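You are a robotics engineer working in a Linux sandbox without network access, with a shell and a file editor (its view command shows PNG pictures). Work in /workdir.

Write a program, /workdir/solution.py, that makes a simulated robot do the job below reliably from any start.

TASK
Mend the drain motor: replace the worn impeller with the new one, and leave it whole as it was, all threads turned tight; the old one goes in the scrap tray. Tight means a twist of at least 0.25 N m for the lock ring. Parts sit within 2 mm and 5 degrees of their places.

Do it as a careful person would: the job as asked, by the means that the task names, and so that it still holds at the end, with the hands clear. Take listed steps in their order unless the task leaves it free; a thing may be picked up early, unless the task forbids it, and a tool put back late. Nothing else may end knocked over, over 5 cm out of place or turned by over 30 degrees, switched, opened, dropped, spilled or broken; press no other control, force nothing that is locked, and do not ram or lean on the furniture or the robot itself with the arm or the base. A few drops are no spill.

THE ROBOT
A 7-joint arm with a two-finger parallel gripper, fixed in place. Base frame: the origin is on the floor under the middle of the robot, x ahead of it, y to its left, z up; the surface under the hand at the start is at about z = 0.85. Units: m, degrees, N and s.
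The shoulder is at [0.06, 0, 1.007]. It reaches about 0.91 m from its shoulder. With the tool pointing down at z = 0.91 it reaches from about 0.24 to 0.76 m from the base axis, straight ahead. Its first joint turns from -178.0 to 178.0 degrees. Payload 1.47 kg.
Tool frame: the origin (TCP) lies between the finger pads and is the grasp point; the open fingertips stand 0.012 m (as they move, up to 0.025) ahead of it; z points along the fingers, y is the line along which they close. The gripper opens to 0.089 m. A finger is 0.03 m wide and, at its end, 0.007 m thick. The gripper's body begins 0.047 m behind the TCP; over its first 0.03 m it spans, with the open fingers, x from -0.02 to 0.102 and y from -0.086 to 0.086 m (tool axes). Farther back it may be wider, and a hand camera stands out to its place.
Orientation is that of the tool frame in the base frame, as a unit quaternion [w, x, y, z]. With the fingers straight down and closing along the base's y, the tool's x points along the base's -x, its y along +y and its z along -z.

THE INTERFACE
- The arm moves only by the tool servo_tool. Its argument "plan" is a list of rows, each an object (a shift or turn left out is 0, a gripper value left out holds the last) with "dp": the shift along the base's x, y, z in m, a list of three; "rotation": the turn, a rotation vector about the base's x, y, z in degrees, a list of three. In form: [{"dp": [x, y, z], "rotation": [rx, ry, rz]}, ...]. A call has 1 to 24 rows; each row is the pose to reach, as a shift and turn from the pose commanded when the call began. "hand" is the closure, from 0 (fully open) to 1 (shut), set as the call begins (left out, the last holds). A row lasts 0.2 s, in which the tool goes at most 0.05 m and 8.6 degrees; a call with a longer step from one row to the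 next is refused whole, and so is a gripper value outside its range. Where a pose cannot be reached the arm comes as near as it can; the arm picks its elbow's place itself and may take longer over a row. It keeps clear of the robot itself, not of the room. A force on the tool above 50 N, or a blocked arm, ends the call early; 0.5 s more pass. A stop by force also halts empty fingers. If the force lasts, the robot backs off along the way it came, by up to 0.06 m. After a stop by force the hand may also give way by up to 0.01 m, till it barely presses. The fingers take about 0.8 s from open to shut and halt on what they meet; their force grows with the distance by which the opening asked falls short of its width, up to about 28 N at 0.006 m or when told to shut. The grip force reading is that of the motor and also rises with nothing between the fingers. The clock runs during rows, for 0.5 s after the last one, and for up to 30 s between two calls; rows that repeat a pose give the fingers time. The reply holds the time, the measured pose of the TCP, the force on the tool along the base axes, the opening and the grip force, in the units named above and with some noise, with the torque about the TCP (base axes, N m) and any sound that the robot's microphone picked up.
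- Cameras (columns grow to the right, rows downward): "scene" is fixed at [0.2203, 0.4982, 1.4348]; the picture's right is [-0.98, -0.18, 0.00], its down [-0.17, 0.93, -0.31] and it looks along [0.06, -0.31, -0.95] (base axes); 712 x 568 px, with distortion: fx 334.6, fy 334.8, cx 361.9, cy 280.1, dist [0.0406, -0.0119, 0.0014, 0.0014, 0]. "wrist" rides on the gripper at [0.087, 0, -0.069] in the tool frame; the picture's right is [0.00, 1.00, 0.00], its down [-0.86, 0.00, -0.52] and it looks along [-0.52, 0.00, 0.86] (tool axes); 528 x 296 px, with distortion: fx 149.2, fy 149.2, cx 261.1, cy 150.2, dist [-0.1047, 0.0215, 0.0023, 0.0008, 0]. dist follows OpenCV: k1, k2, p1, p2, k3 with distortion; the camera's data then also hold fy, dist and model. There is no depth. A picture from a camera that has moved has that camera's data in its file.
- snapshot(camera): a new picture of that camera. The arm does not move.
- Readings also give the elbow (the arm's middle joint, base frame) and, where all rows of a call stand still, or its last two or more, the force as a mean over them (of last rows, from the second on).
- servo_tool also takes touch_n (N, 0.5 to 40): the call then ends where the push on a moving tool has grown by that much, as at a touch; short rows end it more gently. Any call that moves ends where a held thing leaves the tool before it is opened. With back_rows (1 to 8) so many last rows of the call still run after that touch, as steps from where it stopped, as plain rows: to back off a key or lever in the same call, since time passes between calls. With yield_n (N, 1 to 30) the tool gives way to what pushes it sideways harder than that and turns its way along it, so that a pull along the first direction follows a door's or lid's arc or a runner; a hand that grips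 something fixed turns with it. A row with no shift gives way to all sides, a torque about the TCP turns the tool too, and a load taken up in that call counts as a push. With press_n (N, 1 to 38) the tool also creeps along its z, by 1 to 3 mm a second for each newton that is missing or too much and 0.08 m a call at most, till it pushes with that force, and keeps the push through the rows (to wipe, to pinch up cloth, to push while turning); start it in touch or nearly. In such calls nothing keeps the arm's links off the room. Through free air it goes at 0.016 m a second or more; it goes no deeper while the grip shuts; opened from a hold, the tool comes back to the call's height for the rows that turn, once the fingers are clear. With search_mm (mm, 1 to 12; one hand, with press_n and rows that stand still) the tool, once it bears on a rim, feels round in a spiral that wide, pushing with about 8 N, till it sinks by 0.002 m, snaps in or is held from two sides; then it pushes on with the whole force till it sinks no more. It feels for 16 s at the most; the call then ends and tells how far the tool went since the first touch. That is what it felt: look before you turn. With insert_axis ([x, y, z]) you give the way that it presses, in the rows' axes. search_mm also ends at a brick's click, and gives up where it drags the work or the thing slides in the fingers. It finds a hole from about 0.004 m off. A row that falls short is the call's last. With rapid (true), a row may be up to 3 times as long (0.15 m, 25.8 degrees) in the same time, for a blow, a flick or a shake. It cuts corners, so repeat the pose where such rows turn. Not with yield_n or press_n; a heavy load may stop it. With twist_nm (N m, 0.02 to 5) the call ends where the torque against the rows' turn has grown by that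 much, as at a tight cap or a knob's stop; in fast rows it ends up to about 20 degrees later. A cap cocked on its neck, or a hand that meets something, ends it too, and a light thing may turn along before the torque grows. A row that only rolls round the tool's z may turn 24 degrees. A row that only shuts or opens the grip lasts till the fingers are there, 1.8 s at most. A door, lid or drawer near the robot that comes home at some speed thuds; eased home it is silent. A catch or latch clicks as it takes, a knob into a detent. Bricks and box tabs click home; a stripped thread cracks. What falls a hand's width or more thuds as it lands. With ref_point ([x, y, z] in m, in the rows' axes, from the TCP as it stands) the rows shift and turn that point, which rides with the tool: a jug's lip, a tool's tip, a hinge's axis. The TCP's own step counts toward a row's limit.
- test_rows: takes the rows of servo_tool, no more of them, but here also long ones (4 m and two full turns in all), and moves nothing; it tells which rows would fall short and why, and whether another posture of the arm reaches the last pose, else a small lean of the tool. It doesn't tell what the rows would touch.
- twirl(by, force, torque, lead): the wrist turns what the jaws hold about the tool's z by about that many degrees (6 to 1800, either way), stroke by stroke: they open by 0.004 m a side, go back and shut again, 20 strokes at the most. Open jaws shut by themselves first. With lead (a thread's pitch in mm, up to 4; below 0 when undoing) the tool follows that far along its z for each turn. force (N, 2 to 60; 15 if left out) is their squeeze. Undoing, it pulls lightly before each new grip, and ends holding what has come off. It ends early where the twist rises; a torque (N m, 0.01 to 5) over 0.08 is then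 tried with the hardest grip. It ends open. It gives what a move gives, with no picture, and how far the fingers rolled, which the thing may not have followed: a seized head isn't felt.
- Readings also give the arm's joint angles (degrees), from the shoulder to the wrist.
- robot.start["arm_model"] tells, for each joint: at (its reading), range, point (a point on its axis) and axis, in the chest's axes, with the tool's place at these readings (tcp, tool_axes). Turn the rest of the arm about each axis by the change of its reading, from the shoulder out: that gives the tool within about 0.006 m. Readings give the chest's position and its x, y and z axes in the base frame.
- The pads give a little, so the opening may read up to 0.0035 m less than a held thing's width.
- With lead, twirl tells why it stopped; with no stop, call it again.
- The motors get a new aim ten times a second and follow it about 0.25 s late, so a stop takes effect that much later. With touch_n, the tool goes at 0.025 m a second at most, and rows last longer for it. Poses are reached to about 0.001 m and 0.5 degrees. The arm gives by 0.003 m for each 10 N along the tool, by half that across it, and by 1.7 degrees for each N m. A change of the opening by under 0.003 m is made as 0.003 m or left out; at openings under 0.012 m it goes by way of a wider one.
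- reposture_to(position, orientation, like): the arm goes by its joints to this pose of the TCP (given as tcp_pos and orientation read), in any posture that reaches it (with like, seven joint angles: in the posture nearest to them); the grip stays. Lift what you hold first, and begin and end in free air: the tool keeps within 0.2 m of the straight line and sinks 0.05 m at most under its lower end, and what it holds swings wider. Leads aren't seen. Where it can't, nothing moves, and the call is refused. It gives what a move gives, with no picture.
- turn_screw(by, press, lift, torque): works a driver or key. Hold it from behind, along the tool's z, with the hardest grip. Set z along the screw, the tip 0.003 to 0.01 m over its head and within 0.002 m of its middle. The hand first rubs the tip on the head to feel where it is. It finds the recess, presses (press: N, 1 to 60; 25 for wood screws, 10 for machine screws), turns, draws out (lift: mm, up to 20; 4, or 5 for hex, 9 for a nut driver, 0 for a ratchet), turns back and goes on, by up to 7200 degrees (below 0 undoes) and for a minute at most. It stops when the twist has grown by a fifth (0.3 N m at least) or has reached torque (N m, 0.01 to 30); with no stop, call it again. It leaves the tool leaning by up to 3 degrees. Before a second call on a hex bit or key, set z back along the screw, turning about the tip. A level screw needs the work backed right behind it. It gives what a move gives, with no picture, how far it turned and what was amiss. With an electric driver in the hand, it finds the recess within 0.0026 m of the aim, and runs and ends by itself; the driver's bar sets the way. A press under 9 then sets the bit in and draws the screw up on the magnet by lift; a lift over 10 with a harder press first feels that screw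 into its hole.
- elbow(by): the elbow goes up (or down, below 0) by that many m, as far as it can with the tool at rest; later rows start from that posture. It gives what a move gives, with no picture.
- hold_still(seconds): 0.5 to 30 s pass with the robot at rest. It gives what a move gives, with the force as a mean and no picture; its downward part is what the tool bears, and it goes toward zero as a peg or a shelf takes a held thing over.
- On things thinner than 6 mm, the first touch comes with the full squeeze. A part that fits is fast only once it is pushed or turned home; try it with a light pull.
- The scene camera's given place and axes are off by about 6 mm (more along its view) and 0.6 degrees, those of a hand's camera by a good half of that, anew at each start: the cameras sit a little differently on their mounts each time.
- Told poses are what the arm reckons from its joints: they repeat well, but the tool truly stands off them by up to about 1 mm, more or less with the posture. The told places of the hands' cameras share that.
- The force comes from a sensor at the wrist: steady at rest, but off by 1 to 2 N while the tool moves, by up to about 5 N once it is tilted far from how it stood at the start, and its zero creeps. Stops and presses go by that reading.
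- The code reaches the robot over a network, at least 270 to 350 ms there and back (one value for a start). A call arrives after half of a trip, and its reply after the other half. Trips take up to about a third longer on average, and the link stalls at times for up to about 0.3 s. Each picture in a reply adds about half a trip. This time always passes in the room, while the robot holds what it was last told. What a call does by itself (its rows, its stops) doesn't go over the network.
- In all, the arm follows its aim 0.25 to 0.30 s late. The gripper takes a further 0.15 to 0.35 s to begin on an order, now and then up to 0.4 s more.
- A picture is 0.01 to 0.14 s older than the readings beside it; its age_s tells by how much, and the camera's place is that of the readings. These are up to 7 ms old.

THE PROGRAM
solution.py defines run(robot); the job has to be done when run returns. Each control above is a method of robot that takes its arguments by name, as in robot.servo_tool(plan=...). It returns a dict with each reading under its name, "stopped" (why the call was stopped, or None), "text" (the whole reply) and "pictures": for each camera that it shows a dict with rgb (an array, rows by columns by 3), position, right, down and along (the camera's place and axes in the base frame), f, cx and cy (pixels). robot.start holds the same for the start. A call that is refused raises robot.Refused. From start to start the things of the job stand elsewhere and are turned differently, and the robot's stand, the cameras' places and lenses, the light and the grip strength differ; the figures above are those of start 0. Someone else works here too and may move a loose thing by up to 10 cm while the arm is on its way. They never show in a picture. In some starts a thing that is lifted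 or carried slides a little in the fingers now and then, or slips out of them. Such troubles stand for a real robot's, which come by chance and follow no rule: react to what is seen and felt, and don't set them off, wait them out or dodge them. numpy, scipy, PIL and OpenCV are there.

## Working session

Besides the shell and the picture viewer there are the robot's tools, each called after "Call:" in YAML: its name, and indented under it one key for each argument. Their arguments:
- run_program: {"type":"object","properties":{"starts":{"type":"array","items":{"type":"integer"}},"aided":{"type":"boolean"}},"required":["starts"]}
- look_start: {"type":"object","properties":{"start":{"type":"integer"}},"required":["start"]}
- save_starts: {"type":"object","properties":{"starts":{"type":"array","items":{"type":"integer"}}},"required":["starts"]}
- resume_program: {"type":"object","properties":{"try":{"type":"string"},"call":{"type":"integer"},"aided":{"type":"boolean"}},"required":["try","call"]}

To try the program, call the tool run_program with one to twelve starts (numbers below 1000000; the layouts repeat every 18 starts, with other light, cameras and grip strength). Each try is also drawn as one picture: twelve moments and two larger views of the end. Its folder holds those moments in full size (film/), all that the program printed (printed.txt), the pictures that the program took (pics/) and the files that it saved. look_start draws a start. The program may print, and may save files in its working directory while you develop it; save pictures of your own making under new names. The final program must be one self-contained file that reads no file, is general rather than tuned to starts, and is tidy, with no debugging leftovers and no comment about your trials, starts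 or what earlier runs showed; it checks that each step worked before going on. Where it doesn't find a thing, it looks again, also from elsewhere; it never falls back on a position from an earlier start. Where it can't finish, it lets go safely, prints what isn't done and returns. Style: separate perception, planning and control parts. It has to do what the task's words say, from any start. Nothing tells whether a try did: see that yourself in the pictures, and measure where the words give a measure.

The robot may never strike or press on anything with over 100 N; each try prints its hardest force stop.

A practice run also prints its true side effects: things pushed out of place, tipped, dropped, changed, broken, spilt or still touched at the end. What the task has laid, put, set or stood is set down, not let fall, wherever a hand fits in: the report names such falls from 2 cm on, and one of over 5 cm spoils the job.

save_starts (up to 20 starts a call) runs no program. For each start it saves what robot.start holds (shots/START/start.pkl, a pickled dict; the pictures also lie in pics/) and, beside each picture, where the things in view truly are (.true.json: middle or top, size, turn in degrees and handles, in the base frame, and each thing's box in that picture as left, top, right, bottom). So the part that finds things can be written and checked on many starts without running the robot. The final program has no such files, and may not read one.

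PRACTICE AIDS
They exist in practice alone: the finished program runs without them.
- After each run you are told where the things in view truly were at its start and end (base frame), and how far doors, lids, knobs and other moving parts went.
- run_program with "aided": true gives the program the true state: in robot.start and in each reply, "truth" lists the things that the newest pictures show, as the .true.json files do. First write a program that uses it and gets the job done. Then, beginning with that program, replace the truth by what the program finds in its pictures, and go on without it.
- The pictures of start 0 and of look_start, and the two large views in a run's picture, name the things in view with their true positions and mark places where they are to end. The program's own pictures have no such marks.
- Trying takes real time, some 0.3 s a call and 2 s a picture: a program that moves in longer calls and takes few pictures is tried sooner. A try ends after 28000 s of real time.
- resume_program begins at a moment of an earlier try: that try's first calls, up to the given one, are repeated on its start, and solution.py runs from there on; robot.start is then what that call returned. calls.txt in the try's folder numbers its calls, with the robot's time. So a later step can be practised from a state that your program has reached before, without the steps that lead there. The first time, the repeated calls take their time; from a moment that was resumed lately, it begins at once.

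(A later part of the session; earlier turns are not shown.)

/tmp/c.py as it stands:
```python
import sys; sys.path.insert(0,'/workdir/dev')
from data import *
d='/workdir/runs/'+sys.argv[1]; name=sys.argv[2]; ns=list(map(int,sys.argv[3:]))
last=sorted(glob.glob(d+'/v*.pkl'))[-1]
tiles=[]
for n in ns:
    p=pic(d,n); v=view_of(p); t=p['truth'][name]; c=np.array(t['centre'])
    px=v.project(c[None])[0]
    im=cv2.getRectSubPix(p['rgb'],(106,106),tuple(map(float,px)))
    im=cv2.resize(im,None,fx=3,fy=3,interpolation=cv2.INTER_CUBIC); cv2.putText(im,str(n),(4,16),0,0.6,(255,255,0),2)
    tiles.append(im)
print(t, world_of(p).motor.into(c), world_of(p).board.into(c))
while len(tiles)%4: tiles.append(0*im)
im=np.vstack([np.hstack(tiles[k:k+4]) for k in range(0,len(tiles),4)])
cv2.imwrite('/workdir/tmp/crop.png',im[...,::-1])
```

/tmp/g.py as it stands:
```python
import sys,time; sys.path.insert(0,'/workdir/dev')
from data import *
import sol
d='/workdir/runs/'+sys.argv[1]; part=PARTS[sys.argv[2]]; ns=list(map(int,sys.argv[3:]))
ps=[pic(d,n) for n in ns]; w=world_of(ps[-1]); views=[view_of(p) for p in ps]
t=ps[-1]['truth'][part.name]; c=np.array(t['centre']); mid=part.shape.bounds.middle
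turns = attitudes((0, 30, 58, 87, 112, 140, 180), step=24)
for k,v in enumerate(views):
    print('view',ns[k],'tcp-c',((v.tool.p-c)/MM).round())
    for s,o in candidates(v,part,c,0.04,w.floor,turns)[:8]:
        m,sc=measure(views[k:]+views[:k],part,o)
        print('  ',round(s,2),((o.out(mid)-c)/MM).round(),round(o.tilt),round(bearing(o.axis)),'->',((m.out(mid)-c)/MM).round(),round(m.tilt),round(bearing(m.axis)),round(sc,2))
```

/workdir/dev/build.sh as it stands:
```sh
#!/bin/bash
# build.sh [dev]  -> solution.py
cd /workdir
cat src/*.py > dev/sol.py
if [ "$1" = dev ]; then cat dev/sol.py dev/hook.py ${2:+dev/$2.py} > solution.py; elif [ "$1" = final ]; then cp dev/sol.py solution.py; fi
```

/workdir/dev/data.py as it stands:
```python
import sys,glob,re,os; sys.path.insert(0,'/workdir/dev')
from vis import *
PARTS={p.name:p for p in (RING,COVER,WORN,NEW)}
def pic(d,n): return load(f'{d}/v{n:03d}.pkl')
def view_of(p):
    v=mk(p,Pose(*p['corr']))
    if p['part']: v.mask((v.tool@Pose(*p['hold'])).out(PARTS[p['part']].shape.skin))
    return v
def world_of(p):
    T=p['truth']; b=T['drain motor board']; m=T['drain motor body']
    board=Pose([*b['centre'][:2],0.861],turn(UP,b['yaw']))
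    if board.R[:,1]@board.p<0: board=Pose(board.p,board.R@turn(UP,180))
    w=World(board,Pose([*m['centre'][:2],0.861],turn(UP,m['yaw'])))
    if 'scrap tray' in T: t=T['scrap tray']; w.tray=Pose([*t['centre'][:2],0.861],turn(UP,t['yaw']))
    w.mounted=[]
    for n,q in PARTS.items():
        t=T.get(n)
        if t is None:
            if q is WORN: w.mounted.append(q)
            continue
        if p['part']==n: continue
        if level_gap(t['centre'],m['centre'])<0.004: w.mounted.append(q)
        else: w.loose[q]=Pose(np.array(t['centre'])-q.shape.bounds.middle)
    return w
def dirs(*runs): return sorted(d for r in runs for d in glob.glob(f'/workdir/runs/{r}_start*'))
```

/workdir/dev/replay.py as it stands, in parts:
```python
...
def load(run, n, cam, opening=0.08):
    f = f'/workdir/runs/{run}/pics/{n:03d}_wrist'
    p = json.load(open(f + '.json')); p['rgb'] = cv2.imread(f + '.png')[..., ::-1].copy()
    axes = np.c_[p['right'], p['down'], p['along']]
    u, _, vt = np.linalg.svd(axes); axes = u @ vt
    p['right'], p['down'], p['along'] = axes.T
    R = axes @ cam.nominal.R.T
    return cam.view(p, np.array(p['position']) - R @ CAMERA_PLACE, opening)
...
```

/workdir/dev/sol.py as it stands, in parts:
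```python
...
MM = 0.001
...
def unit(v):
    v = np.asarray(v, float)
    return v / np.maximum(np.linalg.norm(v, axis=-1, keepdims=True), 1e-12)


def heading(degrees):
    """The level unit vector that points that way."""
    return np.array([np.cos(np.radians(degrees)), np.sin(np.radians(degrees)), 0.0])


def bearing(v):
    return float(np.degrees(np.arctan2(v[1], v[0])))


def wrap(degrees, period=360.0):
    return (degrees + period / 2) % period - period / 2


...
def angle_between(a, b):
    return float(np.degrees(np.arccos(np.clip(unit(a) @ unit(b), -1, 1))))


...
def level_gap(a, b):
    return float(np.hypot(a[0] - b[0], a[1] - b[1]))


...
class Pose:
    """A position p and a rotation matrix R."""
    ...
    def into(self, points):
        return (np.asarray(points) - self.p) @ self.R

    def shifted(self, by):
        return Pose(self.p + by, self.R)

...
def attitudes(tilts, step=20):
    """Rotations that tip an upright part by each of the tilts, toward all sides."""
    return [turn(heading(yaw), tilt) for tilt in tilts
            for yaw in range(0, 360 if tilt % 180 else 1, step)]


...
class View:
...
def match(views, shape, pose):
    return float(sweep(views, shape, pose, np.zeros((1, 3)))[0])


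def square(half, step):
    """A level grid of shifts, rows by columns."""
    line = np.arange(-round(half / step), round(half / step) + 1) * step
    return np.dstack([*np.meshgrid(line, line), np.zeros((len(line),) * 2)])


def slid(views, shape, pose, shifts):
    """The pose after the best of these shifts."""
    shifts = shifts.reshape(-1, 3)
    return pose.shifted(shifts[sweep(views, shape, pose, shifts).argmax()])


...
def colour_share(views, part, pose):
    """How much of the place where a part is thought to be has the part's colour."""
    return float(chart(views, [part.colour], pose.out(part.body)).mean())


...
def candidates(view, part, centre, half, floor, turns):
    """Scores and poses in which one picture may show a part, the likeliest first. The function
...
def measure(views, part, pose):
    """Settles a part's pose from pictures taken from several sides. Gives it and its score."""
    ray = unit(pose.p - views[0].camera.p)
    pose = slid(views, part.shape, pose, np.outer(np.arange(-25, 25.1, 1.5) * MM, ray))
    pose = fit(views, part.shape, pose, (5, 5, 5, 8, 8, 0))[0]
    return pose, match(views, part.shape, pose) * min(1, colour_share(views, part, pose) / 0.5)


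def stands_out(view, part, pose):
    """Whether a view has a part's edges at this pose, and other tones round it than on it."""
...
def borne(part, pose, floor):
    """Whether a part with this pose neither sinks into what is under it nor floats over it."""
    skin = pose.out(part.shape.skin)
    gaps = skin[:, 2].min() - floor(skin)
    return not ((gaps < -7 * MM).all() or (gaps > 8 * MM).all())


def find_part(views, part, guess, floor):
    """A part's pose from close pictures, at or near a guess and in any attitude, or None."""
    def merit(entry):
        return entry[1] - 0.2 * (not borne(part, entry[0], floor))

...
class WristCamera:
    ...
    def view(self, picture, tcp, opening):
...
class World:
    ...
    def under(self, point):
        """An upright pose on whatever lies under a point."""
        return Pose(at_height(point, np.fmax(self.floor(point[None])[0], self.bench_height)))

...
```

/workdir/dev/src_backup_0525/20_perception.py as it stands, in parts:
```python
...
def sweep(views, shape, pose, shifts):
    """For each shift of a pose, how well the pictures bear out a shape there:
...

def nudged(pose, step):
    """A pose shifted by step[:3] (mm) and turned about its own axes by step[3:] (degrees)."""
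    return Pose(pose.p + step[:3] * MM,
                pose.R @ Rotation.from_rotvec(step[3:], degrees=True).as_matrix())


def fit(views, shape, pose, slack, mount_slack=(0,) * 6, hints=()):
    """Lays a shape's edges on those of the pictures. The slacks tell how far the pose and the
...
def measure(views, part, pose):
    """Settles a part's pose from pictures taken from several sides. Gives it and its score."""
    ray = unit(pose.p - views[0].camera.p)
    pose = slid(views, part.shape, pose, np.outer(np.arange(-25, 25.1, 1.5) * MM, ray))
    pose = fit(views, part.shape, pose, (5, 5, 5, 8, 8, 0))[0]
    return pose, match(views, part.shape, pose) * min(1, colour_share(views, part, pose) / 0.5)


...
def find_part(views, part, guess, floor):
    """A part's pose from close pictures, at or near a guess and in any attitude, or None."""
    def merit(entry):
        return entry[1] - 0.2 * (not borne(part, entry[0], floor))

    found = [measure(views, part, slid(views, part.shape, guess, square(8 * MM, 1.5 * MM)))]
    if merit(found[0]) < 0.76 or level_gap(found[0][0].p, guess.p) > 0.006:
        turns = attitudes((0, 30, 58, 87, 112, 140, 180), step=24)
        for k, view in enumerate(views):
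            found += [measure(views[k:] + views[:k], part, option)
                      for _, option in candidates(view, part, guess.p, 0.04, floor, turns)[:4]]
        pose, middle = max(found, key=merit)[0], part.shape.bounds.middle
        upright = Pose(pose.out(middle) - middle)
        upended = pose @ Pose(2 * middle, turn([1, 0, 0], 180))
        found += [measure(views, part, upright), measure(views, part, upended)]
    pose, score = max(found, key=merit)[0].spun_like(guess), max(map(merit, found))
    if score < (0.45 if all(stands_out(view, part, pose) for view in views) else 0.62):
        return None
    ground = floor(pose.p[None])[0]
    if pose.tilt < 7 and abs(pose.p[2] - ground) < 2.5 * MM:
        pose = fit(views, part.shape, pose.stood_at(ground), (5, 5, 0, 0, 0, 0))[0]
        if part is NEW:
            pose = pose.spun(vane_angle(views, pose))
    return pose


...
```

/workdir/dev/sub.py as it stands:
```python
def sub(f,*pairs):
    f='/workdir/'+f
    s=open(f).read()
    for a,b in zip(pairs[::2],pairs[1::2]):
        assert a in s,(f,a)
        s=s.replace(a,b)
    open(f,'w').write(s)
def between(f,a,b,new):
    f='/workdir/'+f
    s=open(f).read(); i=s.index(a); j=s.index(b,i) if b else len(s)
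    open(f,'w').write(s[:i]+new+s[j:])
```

```bash
cd /workdir && python /tmp/c.py 032_start364 'pump cover' 48 49 50 51 52 53 54 55 56 57 58 59 && cp tmp/crop.png tmp/crop1.png && python /tmp/c.py 032_start376 'lock ring' 58 59 60 61 62 63 64 65 && cp tmp/crop.png tmp/crop2.png; grep -n -A3 'not to be seen' runs/032_start364/log.txt | tail -8 | cut -c1-140
```

```text
{'name': 'pump cover', 'centre': [0.463, 0.21, 0.879], 'size': [0.047, 0.047, 0.043], 'yaw': 134.0, 'tilt': 107, 'foot_top_z': [0.845, 0.913]} [ 0.16 -0.05  0.02] [ 0.09 -0.07  0.02]
{'name': 'lock ring', 'centre': [0.496, 0.451, 0.858], 'size': [0.056, 0.056, 0.017], 'yaw': -162.0, 'tilt': 0, 'foot_top_z': [0.85, 0.867]} [-0.02  0.14 -0.  ] [-0.05  0.15 -0.  ]
73-[1227s v111] recover ['']  j[50, 5, -3, 94, 0, 81, -140]
74-   find_part None
75-   find_part None
--
79:Setback: the pump cover is not to be seen.
80-[1381s v124] recover ['']  j[50, 5, -3, 94, 0, 81, -140]
81-   find_part None
82-   find_part pump cover score 0.63
```

View /workdir/tmp/crop1.png

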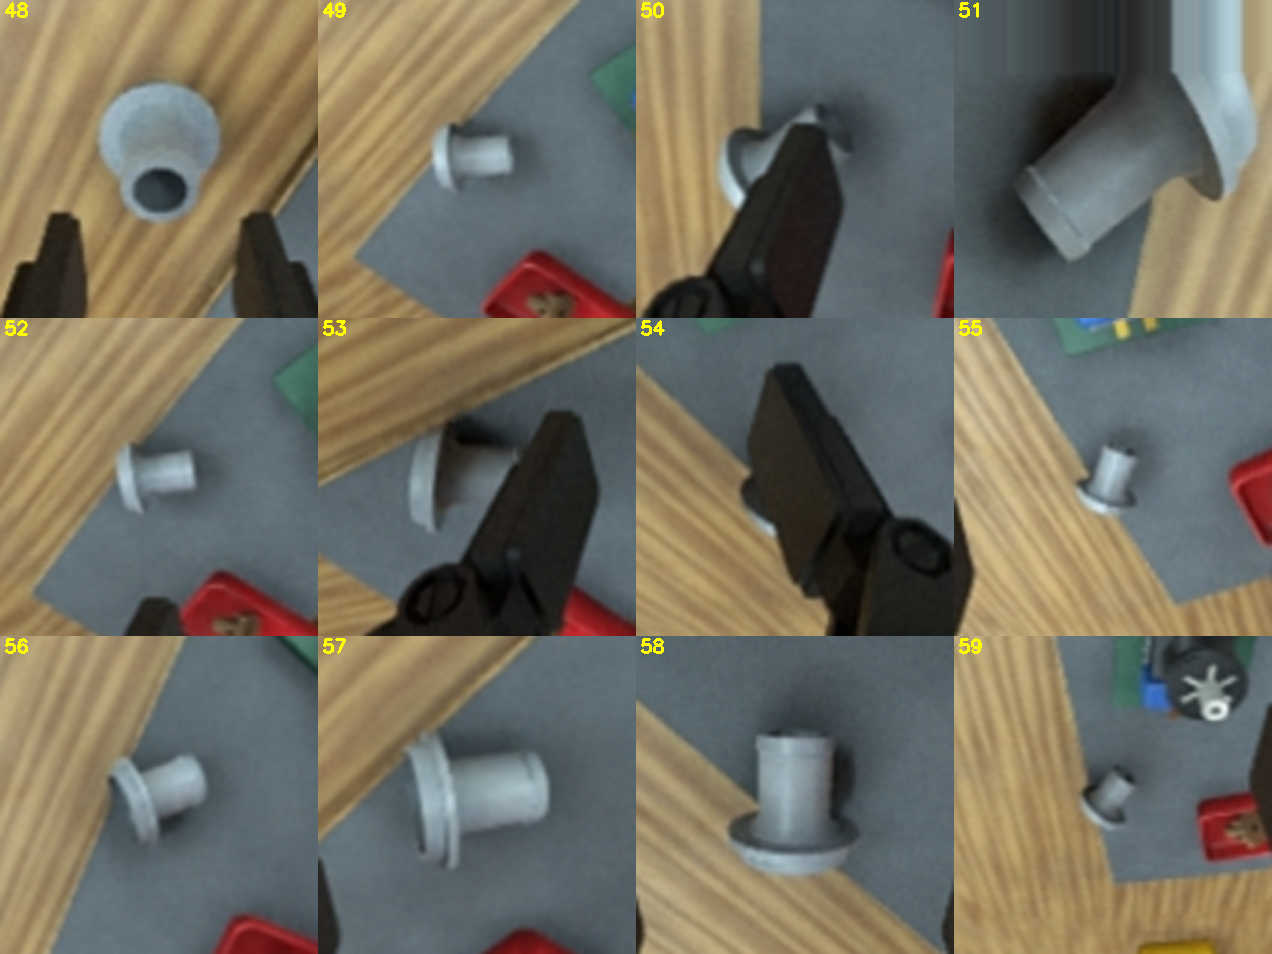

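View /workdir/tmp/crop2.png

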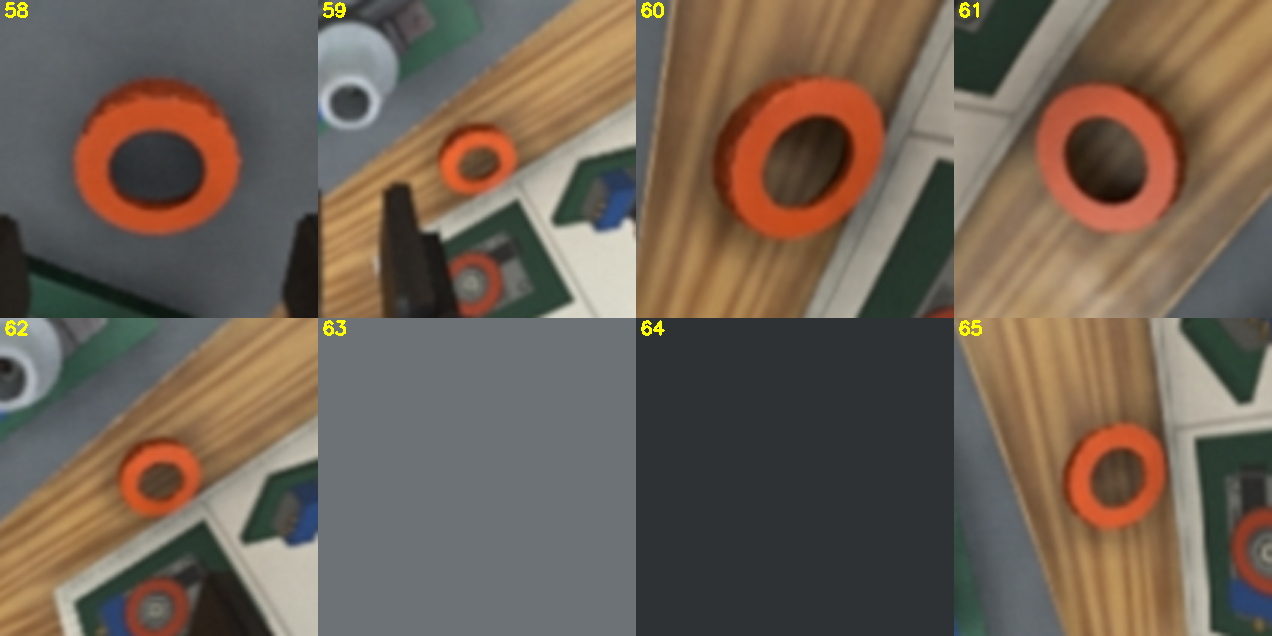

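```bash
cd /workdir && for d in runs/0[123]*_start*; do f=$d/log.txt; [ -f $f ] && grep -H 'true moved' $f | grep -v 'tilt [1-9]' | sed 's/runs\///; s/\/log.txt: *true moved//' ; done | cut -c1-90 | head -70; cat dev/moves.py | head -30
```

```text
015_start0 new impeller [40. 13.  0.] tilt 0 v 12
018_start14 new impeller [-18.  65.   0.] tilt 0 v 10
018_start16 pump cover [-39.  47.   0.] tilt 0 v 40
019_start23 pump cover [-63.  24.   0.] tilt 0 v 45
020_start1 worn impeller [ 93. -60. -62.] tilt 0 v 29
020_start3 worn impeller [ 110. -107.  -62.] tilt 0 v 24
020_start3 worn impeller [ 16. -46.   0.] tilt 0 v 36
020_start4 worn impeller [127. -69. -62.] tilt 0 v 26
020_start4 pump cover [27. 13.  0.] tilt 0 v 67
020_start7 new impeller [ -6. 123.  12.] tilt 0 v 34
022_start1 new impeller [  7. -15.   0.] tilt 0 v 76
022_start2 worn impeller [ 185. -118.  -62.] tilt 0 v 24
022_start3 lock ring [64.  3.  0.] tilt 0 v 31
023_start9 pump cover [-51.  57.   0.] tilt 0 v 45
025_start9 new impeller [-105.  262.   13.] tilt 0 v 36
026_start4 pump cover [-92.  -5.   0.] tilt 0 v 45
028_start11 worn impeller [  29. -105.  -62.] tilt 0 v 25
028_start2 new impeller [-76.  -6.   0.] tilt 0 v 42
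028_start204 new impeller [54. 43.  0.] tilt 0 v 26
029_start303 new impeller [-79.  61.  -6.] tilt 0 v 10
029_start304 worn impeller [-27. -14.   0.] tilt 0 v 46
029_start305 pump cover [-61.  50.   0.] tilt 0 v 34
029_start306 pump cover [-63.  29.   0.] tilt 0 v 36
029_start309 pump cover [ 83. -36.   0.] tilt 0 v 34
030_start322 worn impeller [ 96. -89. -62.] tilt 0 v 24
030_start322 scrap tray [-3.  4.  0.] tilt 0 v 46
030_start322 pump cover [ 76. -64.   0.] tilt 0 v 54
030_start325 new impeller [ 51. -54.  12.] tilt 0 v 35
030_start328 worn impeller [113. -58. -62.] tilt 0 v 31
032_start367 worn impeller [ 126. -216.  -40.] tilt 0 v 33
032_start370 lock ring [  5. -82.   0.] tilt 0 v 56
032_start376 lock ring [205.  11. -11.] tilt 0 v 59

# practice only: falsifies the believed place of the motor or the tray now and then
_rng = np.random.default_rng(int(_time.time() * 1000) % 2**31)
def _false(name, what, chance):
    f = getattr(Job, name); left = [2]
    def g(self, *a):
        if left[0] and _rng.random() < chance and getattr(self.world, what):
            left[0] -= 1
            pose = getattr(self.world, what); way = _rng.uniform(0.02, 0.08) * heading(_rng.uniform(0, 360))
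            way -= max(0, way @ self.world.board.R[:, 1] - 0.02) * self.world.board.R[:, 1]
            setattr(self.world, what, pose.shifted(way).spun(_rng.uniform(-15, 15)))
            print('   ! false', what, name, way / MM)
        return f(self, *a)
    setattr(Job, name, g)
_false('measure_motor', 'motor', 0.25); _false('line_up', 'motor', 0.4); _false('scrap_worn', 'tray', 0.7)
```

```bash
cd /workdir && cat > /tmp/l.py <<'E'
import sys; sys.path.insert(0,'/workdir/dev')
from data import *
seen={}
for d in dirs(*[f'{k:03d}' for k in range(17,40)]):
    s=int(d.split('start')[-1])%18
    fs=sorted(glob.glob(d+'/v*.pkl'))
    if s in seen or not fs: continue
    p=load(fs[min(12,len(fs)-1)]); T=p['truth']
    if 'leaflet' not in T or 'new impeller' not in T: continue
    w=world_of(p); seen[s]=1
    L=T['leaflet']
    print(s,'leaflet',(w.board.into(L['centre'])/MM).round(),L['size'],L['tilt'],round(wrap(L['yaw']-bearing(w.board.R[:,0]),180)),'new',(w.board.into(T['new impeller']['centre'])/MM).round(),'motor',(w.board.into(w.motor.p)/MM).round())
E
python /tmp/l.py
```

```text
10 leaflet [-136.  169.  136.] [0.42, 0.121, 0.295] 0 1 new [ 93. -91.  15.] motor [-79. -18.   0.]
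11 leaflet [-140.  161.  136.] [0.42, 0.121, 0.295] 0 0 new [65. 49. 15.] motor [-95.  23.   0.]
12 leaflet [-140.  161.  136.] [0.42, 0.121, 0.295] 0 0 new [156. -74.  15.] motor [44. 24.  0.]
13 leaflet [-138.  166.  136.] [0.42, 0.121, 0.295] 0 0 new [157.  49.  15.] motor [-39.  -4.   0.]
14 leaflet [-142.  174.  136.] [0.42, 0.121, 0.295] 0 1 new [89. 74. 15.] motor [ -3. -18.   0.]
15 leaflet [-140.  161.  136.] [0.42, 0.121, 0.295] 0 0 new [  12. -108.   10.] motor [-33.   1.   0.]
16 leaflet [-125.  250.  136.] [0.42, 0.121, 0.295] 0 -4 new [126.  -7.  15.] motor [-52.   4.   0.]
17 leaflet [-141.  162.  136.] [0.42, 0.121, 0.295] 0 0 new [136.  13.  15.] motor [23.  4.  0.]
2 leaflet [-141.  162.  136.] [0.42, 0.121, 0.295] 0 0 new [  40. -107.   11.] motor [-93.  -6.   0.]
3 leaflet [-140.  161.  136.] [0.42, 0.121, 0.295] 0 0 new [-26. -93.  15.] motor [-27.  23.   0.]
5 leaflet [-140.  161.  136.] [0.42, 0.121, 0.295] 0 0 new [107. -40.  15.] motor [-18.  12.   0.]
1 leaflet [-136.  175.  136.] [0.42, 0.121, 0.295] 0 0 new [-69.  -4.  15.] motor [ 49. -28.   0.]
4 leaflet [-127.  177.  136.] [0.42, 0.121, 0.295] 0 -2 new [182. -94.  15.] motor [-61.   2.   0.]
6 leaflet [-141.  216.  136.] [0.42, 0.121, 0.295] 0 2 new [149.  -5.  15.] motor [19. -9.  0.]
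7 leaflet [-134.  188.  136.] [0.42, 0.121, 0.295] 0 1 new [ 90. -74.  15.] motor [-73.  16.   0.]
8 leaflet [-138.  182.  136.] [0.42, 0.121, 0.295] 0 1 new [154.  64.  15.] motor [21. -6.  0.]
9 leaflet [-140.  161.  136.] [0.42, 0.121, 0.295] 0 0 new [-86.  49.  15.] motor [ 26. -13.   0.]
0 leaflet [-131.  175.  136.] [0.42, 0.121, 0.295] 0 -1 new [139. -80.  15.] motor [ 23. -10.   0.]
```

```bash
cd /workdir && cat > dev/bench2.py <<'E'
from data import *
import multiprocessing as mp, time, collections, pickle
cv2.setNumThreads(1)
def cases():
    if os.path.exists('/workdir/dev/pairs.pkl'): return pickle.load(open('/workdir/dev/pairs.pkl','rb'))
    out=[]
    for d in dirs(*[f'{k:03d}' for k in range(17,60)]):
        fs=sorted(glob.glob(d+'/v*.pkl')); prev=None; count=collections.Counter()
        for n,f in enumerate(fs,1):
            p=load(f)
            if prev and not p['part'] and not prev['part'] and min(p['width'],prev['width'])>0.07:
                a,b=np.array(prev['tcp']),np.array(p['tcp'])
                if abs(wrap(bearing(p['right'])-bearing(prev['right'])))>44 and max(a[2],b[2])<1.05:
                    for name in PARTS:
                        t=p['truth'].get(name)
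                        if t and t['tilt']>5 and max(level_gap(a,t['centre']),level_gap(b,t['centre']))<0.045 and 'drain motor board' in p['truth']:
                            key=(name,tuple(t['centre'])); count[key]+=1
                            if count[key]<=4: out.append((d,n,name))
            prev=p
    pickle.dump(out,open('/workdir/dev/pairs.pkl','wb'))
    return out
def one(a):
    k,(d,n,name)=a
    part=PARTS[name]; ps=[pic(d,n-1),pic(d,n)]; t=ps[1]['truth'][name]
    w=world_of(ps[1]); views=[view_of(p) for p in ps]
    rng=np.random.default_rng(k)
    g=w.under(np.array(t['centre'])+0.015*heading(rng.uniform(0,360)))
    t0=time.process_time(); pose=find_part(views,part,g,w.floor); t0=time.process_time()-t0
    if pose is None: return name,'none',f'{d[14:]} v{n} truetilt {t["tilt"]}',t0
    e=(pose.out(part.shape.bounds.middle)-t['centre'])/MM
    ok=np.linalg.norm(e)<4 and abs(pose.tilt-t['tilt'])<9
    return name,'ok' if ok else 'wrong',f'{d[14:]} v{n} e {e.round(1)} tilt {pose.tilt:.0f}/{t["tilt"]} s {measure(views,part,pose)[1]:.2f}',t0
if __name__=='__main__':
    cs=cases(); print(len(cs))
    C=collections.Counter(); T=[]
    with mp.Pool(2) as P:
        for r in P.imap(one,list(enumerate(cs))):
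            C[r[:2]]+=1; T.append(r[3])
            if r[1]!='ok': print(*r[:3],flush=True)
    print(sorted(C.items())); print('cpu',np.mean(T),max(T))
E
cd dev && time python bench2.py
```

```text
135
pump cover none 020_start6 v51 truetilt 109
worn impeller none 022_start1 v63 truetilt 35
worn impeller none 022_start1 v65 truetilt 35
pump cover none 022_start2 v65 truetilt 38
worn impeller none 022_start5 v38 truetilt 80
worn impeller none 022_start5 v90 truetilt 80
worn impeller none 022_start5 v93 truetilt 80
pump cover wrong 030_start322 v62 e [ 1.8 -1.4 -4. ] tilt 92/89 s 0.68
pump cover none 030_start322 v65 truetilt 89
pump cover none 032_start364 v58 truetilt 107
pump cover none 032_start364 v75 truetilt 107
pump cover none 032_start364 v103 truetilt 107
pump cover none 032_start373 v31 truetilt 89
pump cover none 032_start373 v46 truetilt 89
pump cover none 032_start373 v61 truetilt 89
pump cover none 032_start373 v76 truetilt 89
[(('lock ring', 'ok'), 42), (('new impeller', 'ok'), 48), (('pump cover', 'none'), 10), (('pump cover', 'ok'), 15), (('pump cover', 'wrong'), 1), (('worn impeller', 'none'), 5), (('worn impeller', 'ok'), 14)]
cpu 7.407629565162965 13.292827305999992
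real	8m39.130s
user	16m43.891s
sys	0m16.890s
```

```bash
cd /workdir && cat dev/sub.py && python - <<'E'
import sys; sys.path.insert(0,'/workdir/dev')
p='/workdir/src/20_perception.py'; s=open(p).read()
s=s.replace('''def nudged(pose, step):''','''def rocked(views, shape, pose):
    """The pose after a few swings about the shape's middle and small shifts, each the best."""
    middle = shape.bounds.middle
    shifts = np.array(list(itertools.product(np.arange(-3, 3.1, 1.5) * MM, repeat=3)))
    for angle in (12, 9, 5):
        poses = [pose @ Pose(middle - R @ middle, R) for R in attitudes((0, angle), step=60)]
        scores = np.array([sweep(views, shape, option, shifts) for option in poses])
        best, shift = np.unravel_index(scores.argmax(), scores.shape)
        pose = poses[best].shifted(shifts[shift])
    return pose


def nudged(pose, step):''')
s=s.replace('''    pose = fit(views, part.shape, pose, (5, 5, 5, 8, 8, 0))[0]
''','''    pose = fit(views, part.shape, rocked(views, part.shape, pose), (5, 5, 5, 8, 8, 0))[0]
''')
open(p,'w').write(s)
p='/workdir/dev/bench2.py'; s=open(p).read()
s=s.replace("P.imap(one,list(enumerate(cs)))","P.imap(one,[c for c in enumerate(cs) if re.search(sys.argv[1],c[1][2])])")
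open(p,'w').write(s)
E
dev/build.sh; cd dev && time python bench2.py 'cover|worn'
```

```text
def sub(f,*pairs):
    f='/workdir/'+f
    s=open(f).read()
    for a,b in zip(pairs[::2],pairs[1::2]):
        assert a in s,(f,a)
        s=s.replace(a,b)
    open(f,'w').write(s)
def between(f,a,b,new):
    f='/workdir/'+f
    s=open(f).read(); i=s.index(a); j=s.index(b,i) if b else len(s)
    open(f,'w').write(s[:i]+new+s[j:])
135
pump cover none 020_start6 v51 truetilt 109
worn impeller none 022_start1 v63 truetilt 35
worn impeller none 022_start1 v65 truetilt 35
pump cover none 032_start364 v58 truetilt 107
pump cover none 032_start364 v75 truetilt 107
pump cover none 032_start364 v103 truetilt 107
pump cover none 032_start373 v31 truetilt 89
pump cover none 032_start373 v46 truetilt 89
pump cover none 032_start373 v61 truetilt 89
pump cover none 032_start373 v76 truetilt 89
[(('pump cover', 'none'), 8), (('pump cover', 'ok'), 18), (('worn impeller', 'none'), 2), (('worn impeller', 'ok'), 17)]
cpu 7.970141521955553 13.806283006000001
real	3m8.851s
user	6m8.430s
sys	0m0.761s
```

```bash
cd /workdir && python /tmp/f.py 020_start6 'pump cover' 50 51; cp tmp/crop.png tmp/a.png; python /tmp/f.py 022_start1 'worn impeller' 62 63;  cp tmp/crop.png tmp/b.png; python /tmp/f.py 032_start364 'pump cover' 57 58; cp tmp/crop.png tmp/c.png; python -c "
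import cv2,numpy as np
cv2.imwrite('tmp/crop.png',cv2.resize(np.vstack([cv2.imread(f'tmp/{k}.png') for k in 'abc']),None,fx=0.8,fy=0.8,interpolation=cv2.INTER_AREA))"; python /tmp/g.py 032_start364 'pump cover' 57 58
```

```text
true-ish [0. 0. 0.] 109.6695320131461 score 0.7499025330038405 match [0.68, 0.81] colour [0.92, 0.99] stands [np.False_, np.True_] borne True
[-0.12  0.06 -0.08]
[-0.11  0.06 -0.07]
found None
true-ish [0. 0. 0.] 35.2346169965769 score 0.47953264619958874 match [0.38, 0.58] colour [0.96, 0.72] stands [False, np.True_] borne True
[ 0.13 -0.34 -0.64]
[ 0.19 -0.37 -0.81]
found None
true-ish [-0. -0. -0.] 107.05425460856374 score 0.6114928341215297 match [0.66, 0.56] colour [0.91, 0.69] stands [np.True_, np.False_] borne True
[-0.11  0.03 -0.1 ]
[-0.09  0.05 -0.19]
found None
view 57 tcp-c [-2.  3. 65.]
   0.49 [-5.  2.  6.] 87 102 -> [-0. -0. -1.] 107 92 0.61
   0.46 [-46.  40.  10.] 30 78 -> [-43.  42.  -3.] 37 92 0.15
   0.45 [-46.  41.  10.] 30 54 -> [-43.  42.  -3.] 37 91 0.15
   0.45 [-48.  44.  10.] 30 30 -> [-52.  50.  -3.] 31 2 0.18
   0.42 [-48.  44.   3.] 0 0 -> [-51.  48.  -1.] 24 18 0.13
   0.41 [-44.  38.  10.] 30 6 -> [-41.  38.  -1.] 26 10 0.14
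   0.41 [-48.  41.  10.] 30 102 -> [-43.  42.  -3.] 37 91 0.15
   0.41 [-46.  34.  10.] 58 54 -> [-37.  30. -20.] 68 55 0.16
view 58 tcp-c [-2.  3. 65.]
   0.41 [-3.  0.  2.] 112 102 -> [-0. -0. -1.] 107 92 0.61
   0.4 [-38.  47.  10.] 30 6 -> [-51.  50.  -4.] 37 1 0.18
   0.39 [-7. -8.  2.] 112 -66 -> [-4. -5.  1.] 132 -46 0.26
   0.39 [-34.  47.  10.] 30 -42 -> [-34.  52.  14.] 30 -43 0.11
   0.39 [-5. -5.  2.] 112 -138 -> [-7. -5.  4.] 108 -142 0.24
   0.39 [-38.  47.  10.] 30 -18 -> [-53.  51.  -4.] 36 2 0.17
   0.38 [-40.  47.  10.] 30 30 -> [-41.  38.  -1.] 26 10 0.14
   0.38 [-3.  0.  6.] 140 -114 -> [-3. -4. -3.] 145 -111 0.33
```

View /workdir/tmp/crop.png

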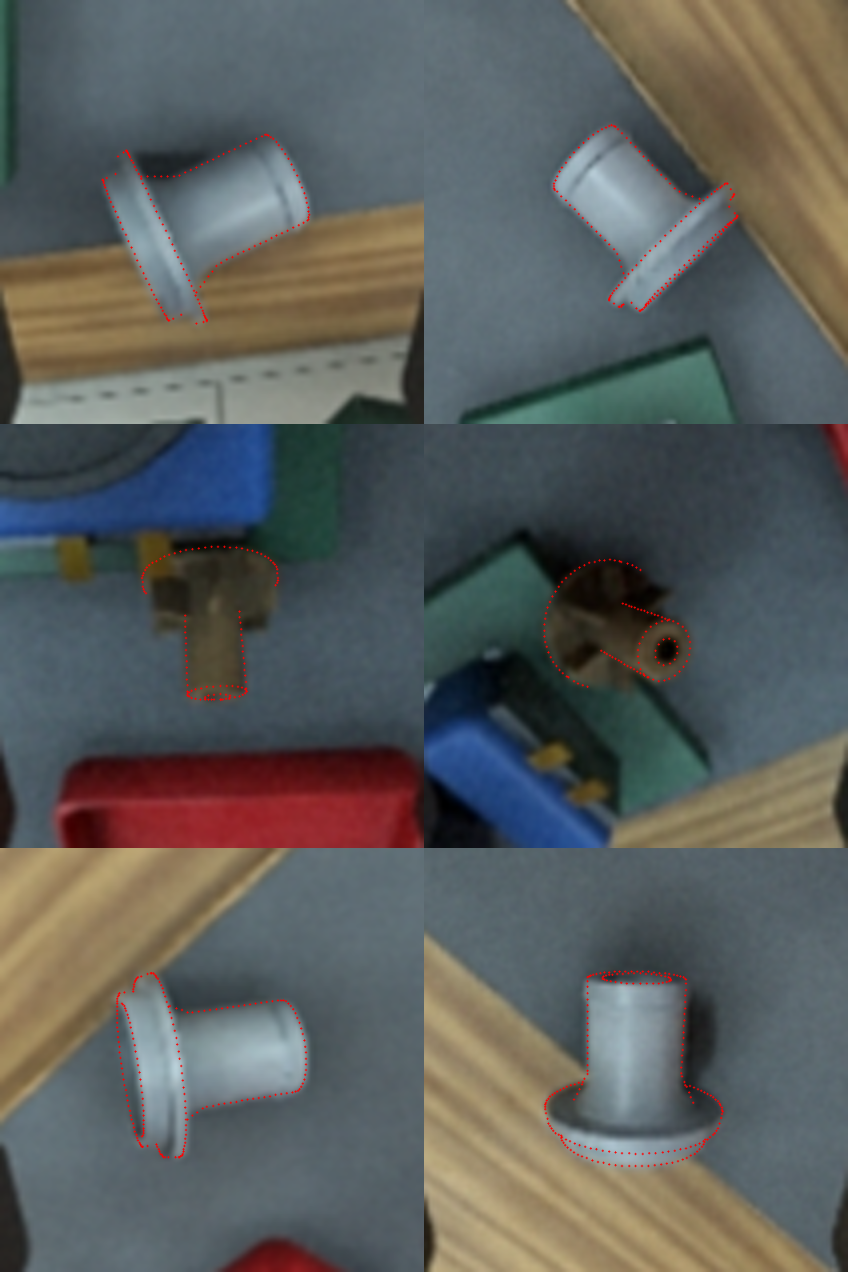

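```bash
cd /workdir && python - <<'E'
import sys; sys.path.insert(0,'/workdir/dev')
from sub import *
between('src/20_perception.py','def measure(views','def stands_out','''def ranged(views, shape, pose, eye):
    """The pose, slid along the line of sight from an eye to where it fits all views best."""
    return slid(views, shape, pose, np.outer(np.arange(-25, 25.1, 1.5) * MM, unit(pose.p - eye)))


def measure(views, part, pose):
    """Settles a part's pose from pictures taken from several sides. Gives it and its score."""
    pose = fit(views, part.shape, rocked(views, part.shape, pose), (5, 5, 5, 8, 8, 0))[0]
    return pose, match(views, part.shape, pose) * min(1, colour_share(views, part, pose) / 0.5)


''')
between('src/20_perception.py','    found = [measure(views, part, slid(','        pose, middle = max(found','''    near = slid(views, part.shape, guess, square(8 * MM, 1.5 * MM))
    found = [measure(views, part, ranged(views, part.shape, near, views[0].camera.p))]
    if merit(found[0]) < 0.76 or level_gap(found[0][0].p, guess.p) > 0.006:
        turns = attitudes((0, 30, 58, 87, 112, 140, 180), step=24)
        options = [ranged(views, part.shape, option, view.camera.p) for view in views
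                   for _, option in candidates(view, part, guess.p, 0.04, floor, turns)[:40]]
        options.sort(key=lambda option: -match(views, part.shape, option))
        found += [measure(views, part, option) for option in options[:8]]
''')
E
dev/build.sh; cat > dev/bench3.py <<'E'
# best scores of find_part where the part is absent
from data import *
import sol, multiprocessing as mp, collections
from bench import cases
cv2.setNumThreads(1)
def one(a):
    k,(d,n,name)=a
    ps=[pic(d,n-1),pic(d,n)]
    try: w=world_of(ps[1])
    except KeyError: return
    views=[view_of(p) for p in ps]; rng=np.random.default_rng(k); c=np.array(ps[1]['truth'][name]['centre'])
    part=list(PARTS.values())[int(rng.integers(4))]
    if k%5==0 and part not in w.mounted: pass
    g=w.under(c+rng.uniform(0,0.06)*heading(rng.uniform(0,360)))
    t=ps[1]['truth'].get(part.name)
    if t and level_gap(t['centre'],g.p)<0.12: return
    log=[]; f=sol.measure
    def m(*a):
        r=f(*a); log.append(r); return r
    sol.measure=m; sol.find_part(views,part,g,w.floor); sol.measure=f
    pose,s=max(((p,s-0.2*(not borne(part,p,w.floor))) for p,s in log),key=lambda e:e[1])
    return part.name,round(s,2),all(stands_out(v,part,pose) for v in views),round(min(match([v],part.shape,pose) for v in views),2),name,d[14:],n
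if __name__=='__main__':
    cs=list(enumerate(cases()))[::int(sys.argv[1])]; R=collections.defaultdict(list)
    with mp.Pool(2) as P:
        for r in P.imap(one,cs):
            if r: R[r[0]].append(r[1:])
    for k,v in R.items():
        v.sort(reverse=True); print(k,len(v),[x[0] for x in v[:12]]); [print('   ',x) for x in v[:3]]
E
cd dev && time python bench2.py 'cover|worn'
```

```text
135
pump cover none 020_start6 v51 truetilt 109
worn impeller none 022_start1 v63 truetilt 35
worn impeller none 022_start1 v65 truetilt 35
worn impeller none 022_start5 v69 truetilt 80
pump cover none 032_start364 v58 truetilt 107
pump cover none 032_start364 v75 truetilt 107
pump cover none 032_start364 v103 truetilt 107
pump cover none 032_start373 v31 truetilt 89
[(('pump cover', 'none'), 5), (('pump cover', 'ok'), 21), (('worn impeller', 'none'), 3), (('worn impeller', 'ok'), 16)]
cpu 8.737661839977774 15.452138395999981
real	3m28.414s
user	6m41.760s
sys	0m2.701s
```

```bash
cd /workdir/dev && time timeout 570 python bench3.py 4
```

```text
worn impeller 23 [0.51, 0.49, 0.45, 0.45, 0.43, 0.42, 0.41, 0.4, 0.39, 0.39, 0.36, 0.36]
    (0.51, False, 0.48, 'lock ring', '022_start9', 71)
    (0.49, False, 0.18, 'lock ring', '018_start16', 48)
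    (0.45, False, 0.43, 'new impeller', '018_start14', 19)
pump cover 26 [0.38, 0.3, 0.3, 0.29, 0.28, 0.28, 0.28, 0.28, 0.28, 0.28, 0.27, 0.27]
    (0.38, False, 0.37, 'worn impeller', '026_start4', 61)
    (0.3, False, 0.26, 'worn impeller', '032_start364', 148)
    (0.3, False, 0.25, 'lock ring', '030_start328', 70)
lock ring 28 [0.02, 0.01, 0.01, 0.01, 0.0, 0.0, 0.0, 0.0, 0.0, 0.0, 0.0, 0.0]
    (0.02, False, 0.19, 'worn impeller', '030_start331', 45)
    (0.01, False, 0.24, 'worn impeller', '029_start306', 52)
    (0.01, False, 0.19, 'worn impeller', '024_start14', 27)
new impeller 24 [0.41, 0.4, 0.39, 0.37, 0.35, 0.29, 0.24, 0.24, 0.19, 0.14, 0.14, 0.1]
    (0.41, False, 0.39, 'pump cover', '030_start322', 58)
    (0.4, False, 0.34, 'pump cover', '020_start4', 49)
    (0.39, False, 0.33, 'pump cover', '023_start1', 48)
real	4m47.096s
user	9m20.248s
sys	0m7.168s
```

```bash
cd /workdir && python /tmp/c.py 020_start6 'pump cover' 50 51; python /tmp/g.py 020_start6 'pump cover' 50 51 | head -10; python /tmp/f.py 022_start5 'worn impeller' 68 69
```

```text
{'name': 'pump cover', 'centre': [0.37, 0.509, 0.879], 'size': [0.047, 0.047, 0.043], 'yaw': 13.0, 'tilt': 109, 'foot_top_z': [0.843, 0.915]} [-0.12  0.04  0.02] [-0.08  0.07  0.02]
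view 50 tcp-c [ 1.  0. 56.]
   0.38 [-8. -5. 10.] 30 -162 -> [-6. -1. 12.] 31 -157 0.27
   0.36 [-10.   0.  10.] 30 -138 -> [-6. -1. 14.] 34 -154 0.32
   0.36 [-17.  -5.  10.] 30 -162 -> [-12.  -7.  16.] 33 -160 0.27
   0.34 [-2. -8.  6.] 140 -42 -> [ 3. -3. -2.] 143 -27 0.35
   0.33 [-17.  -5.  10.] 30 174 -> [-12.  -7.  16.] 33 -161 0.28
   0.33 [-15.  -2.  10.] 30 -138 -> [-13.  -6.  19.] 37 -163 0.24
   0.33 [-12.  -7.  10.] 30 174 -> [-6. -1. 12.] 39 -151 0.29
   0.33 [-18. -16.  10.] 30 -162 -> [-12.  -7.  15.] 42 -151 0.31
view 51 tcp-c [  3. -40. 100.]
true-ish [-0. -0. -0.] 75.3410507267476 score 0.5008918311804623 match [0.4, 0.6] colour [0.85, 0.87] stands [False, np.True_] borne True
[ 0.16 -0.34 -0.79]
[ 0.16 -0.37 -0.47]
found (array([-0.,  0., -0.]), 74.85240337526304)
```

```bash
cd /workdir && cat > /tmp/h.py <<'E'
import sys,time; sys.path.insert(0,'/workdir/dev')
from data import *
d='/workdir/runs/'+sys.argv[1]; part=PARTS[sys.argv[2]]; ns=list(map(int,sys.argv[3:]))
ps=[pic(d,n) for n in ns]; w=world_of(ps[-1]); views=[view_of(p) for p in ps]
t=ps[-1]['truth'][part.name]; c=np.array(t['centre']); mid=part.shape.bounds.middle
true=max((Pose(c-R@mid,R) for R in attitudes((t['tilt'],),step=5)),key=lambda p:match(views,part.shape,p))
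print('true',round(true.tilt),round(bearing(true.axis)))
turns = attitudes((0, 30, 58, 87, 112, 140, 180), step=24)
for k,v in enumerate(views):
    cs=candidates(v,part,c,0.04,w.floor,turns); print('view',ns[k],len(cs),round(cs[0][0],2),round(cs[39][0],2))
    for i,(s,o) in enumerate(cs):
        if angle_between(o.axis,true.axis)<25 and level_gap(o.out(mid),c)<0.012:
            r=ranged(views,part.shape,o,v.camera.p); m,sc=measure(views,part,r)
            print('  ',i,round(s,2),((o.out(mid)-c)/MM).round(),round(o.tilt),round(bearing(o.axis)),'2v',round(match(views,part.shape,r),2),'->',round(m.tilt),round(bearing(m.axis)),round(sc,2))
    print('  2v top',sorted([round(match(views,part.shape,ranged(views,part.shape,o,v.camera.p)),2) for _,o in cs[:40]])[::-1][:8])
E
python /tmp/h.py 020_start6 'pump cover' 50 51
```

```text
true 109 140
view 50 616 0.38 0.27
   23 0.3 [-2. -2.  2.] 112 126 2v 0.28 -> 110 141 0.75
   83 0.22 [-5. -5.  6.] 87 150 2v 0.18 -> 110 141 0.75
  2v top [0.34, 0.32, 0.32, 0.29, 0.28, 0.28, 0.27, 0.26]
view 51 693 0.53 0.36
   4 0.45 [-4. -8.  1.] 112 150 2v 0.3 -> 110 141 0.43
   9 0.42 [-4. -2.  2.] 112 126 2v 0.26 -> 110 141 0.75
   52 0.34 [-2.  4.  6.] 87 150 2v 0.34 -> 110 141 0.75
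  2v top [0.35, 0.34, 0.34, 0.33, 0.3, 0.3, 0.29, 0.28]
```

```bash
cd /workdir && python - <<'E'
import sys; sys.path.insert(0,'/workdir/dev')
from sub import *
sub('src/20_perception.py','options[:8]]','options[:20]]',
'''    if score < (0.45 if all(stands_out(view, part, pose) for view in views) else 0.62):
        return None
''','''    if score < (0.45 if all(stands_out(view, part, pose) for view in views)
                else 0.62 if part.colour == "brown" else 0.52):
        return None
''','''    """A part's pose from close pictures, at or near a guess and in any attitude, or None."""
''','''    """A part's pose from close pictures, at or near a guess and in any attitude, or None.
    More is asked of one that does not stand out, most where wood grain could pass for it."""
''')
E
dev/build.sh; cd dev && time python bench2.py 'cover|worn'
```

```text
135
worn impeller none 022_start1 v63 truetilt 35
worn impeller none 022_start1 v65 truetilt 35
[(('pump cover', 'ok'), 26), (('worn impeller', 'none'), 2), (('worn impeller', 'ok'), 17)]
cpu 11.62889174828889 18.426755954999976
real	4m34.092s
user	8m53.272s
sys	0m2.656s
```

```bash
cd /workdir/dev && (python bench2.py 'ring|new' > /tmp/b2.txt; python bench.py 3 0 0.004 0.02 > /tmp/b1.txt; python bench3.py 3 > /tmp/b3.txt); cat /tmp/b2.txt /tmp/b1.txt /tmp/b3.txt
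```

```text
Still running in the background as job /tmp/bash_jobs.1000/86516dc97a02 (pid 9583).
```

```bash
cat /tmp/b2.txt /tmp/b1.txt /tmp/b3.txt
```

```text
135
new impeller wrong 024_start6 v34 e [ 1.4 -2.4 -3.8] tilt 87/91 s 0.57
[(('lock ring', 'ok'), 42), (('new impeller', 'ok'), 47), (('new impeller', 'wrong'), 1)]
cpu 12.226393329488888 20.166308095000005
622 208
new impeller none /018_start12 v36 r0.004 truetilt 0
new impeller wrong /018_start12 v46 r0.02 e [ 2.3 -2.2 -2.9] tilt 2/0 s 0.63
new impeller none /018_start13 v9 r0.0 truetilt 0
worn impeller none s/022_start1 v63 r0.02 truetilt 35
pump cover none s/022_start1 v85 r0.004 truetilt 0
worn impeller none s/022_start5 v72 r0.0 truetilt 80
('lock ring', False, 'ok') 27
('lock ring', True, 'ok') 8
('new impeller', False, 'none') 2
('new impeller', False, 'ok') 68
('new impeller', False, 'wrong') 1
('new impeller', True, 'ok') 16
('pump cover', False, 'none') 1
('pump cover', False, 'ok') 26
('pump cover', True, 'ok') 4
('worn impeller', False, 'ok') 44
('worn impeller', True, 'none') 2
('worn impeller', True, 'ok') 9
cpu 6.898224167495192 19.77935453400005
```

```bash
cd /workdir && cat /tmp/b3.txt; python /tmp/f.py 018_start12 'new impeller' 35 36; cp tmp/crop.png tmp/a.png; python /tmp/f.py 018_start13 'new impeller' 8 9;  cp tmp/crop.png tmp/b.png; python /tmp/f.py 022_start1 'pump cover' 84 85; cp tmp/crop.png tmp/c.png; python /tmp/f.py 018_start12 'new impeller' 45 46; cp tmp/crop.png tmp/d.png; python -c "
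import cv2,numpy as np
a=[cv2.imread(f'tmp/{k}.png') for k in 'abcd']
cv2.imwrite('tmp/crop.png',cv2.resize(np.vstack([np.hstack(a[:2]),np.hstack(a[2:])]),None,fx=0.62,fy=0.62,interpolation=cv2.INTER_AREA))"
```

```text
new impeller 23 [0.42, 0.41, 0.4, 0.39, 0.39, 0.38, 0.37, 0.36, 0.29, 0.27, 0.24, 0.2]
    (0.42, True, 0.4, 'pump cover', '018_start16', 41)
    (0.41, False, 0.39, 'pump cover', '030_start322', 58)
    (0.4, False, 0.39, 'pump cover', '029_start302', 35)
pump cover 39 [0.36, 0.35, 0.35, 0.34, 0.32, 0.32, 0.31, 0.29, 0.29, 0.28, 0.28, 0.28]
    (0.36, False, 0.29, 'new impeller', '030_start331', 11)
    (0.35, False, 0.33, 'worn impeller', '031_start345', 47)
    (0.35, False, 0.23, 'lock ring', '022_start9', 95)
lock ring 40 [0.02, 0.02, 0.01, 0.01, 0.01, 0.0, 0.0, 0.0, 0.0, 0.0, 0.0, 0.0]
    (0.02, False, 0.35, 'worn impeller', '029_start308', 27)
    (0.02, False, 0.19, 'worn impeller', '030_start331', 45)
    (0.01, False, 0.23, 'worn impeller', '032_start367', 69)
worn impeller 35 [0.56, 0.54, 0.53, 0.51, 0.43, 0.41, 0.39, 0.38, 0.38, 0.38, 0.37, 0.37]
    (0.56, True, 0.55, 'lock ring', '028_start11', 61)
    (0.54, False, 0.0, 'new impeller', '025_start1', 31)
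    (0.53, True, 0.72, 'lock ring', '032_start370', 60)
true-ish [ 0. -0.  0.] 3.400748071687561 score 0.23602848257033052 match [0.56, 0.0] colour [0.43, 0.0] stands [np.True_, False] borne True
[-0.04 -0.07 -0.03]
[0. 0. 0.]
found None
true-ish [-0.01  0.   -0.01] 8.999999999999984 score 0.00034168602421155584 match [0.03, 0.03] colour [0.0, 0.0] stands [False, False] borne False
[ 0.09 -0.14 -1.37]
[ 0.09 -0.13 -1.35]
found None
true-ish [-0.01 -0.    0.  ] 18.921134791316703 score 0.0 match [0.06, -0.0] colour [0.0, 0.0] stands [False, False] borne True
[ 0.14 -0.3  -0.03]
[-0.09  0.11 -1.14]
found None
true-ish [ 0. -0. -0.] 1.2658255338267501 score 0.6255088167295149 match [0.0, 0.63] colour [0.0, 0.99] stands [False, np.True_] borne True
[0. 0. 0.]
[-0.07 -0.06  0.08]
found (array([0., 0., 0.]), 0.0)
```

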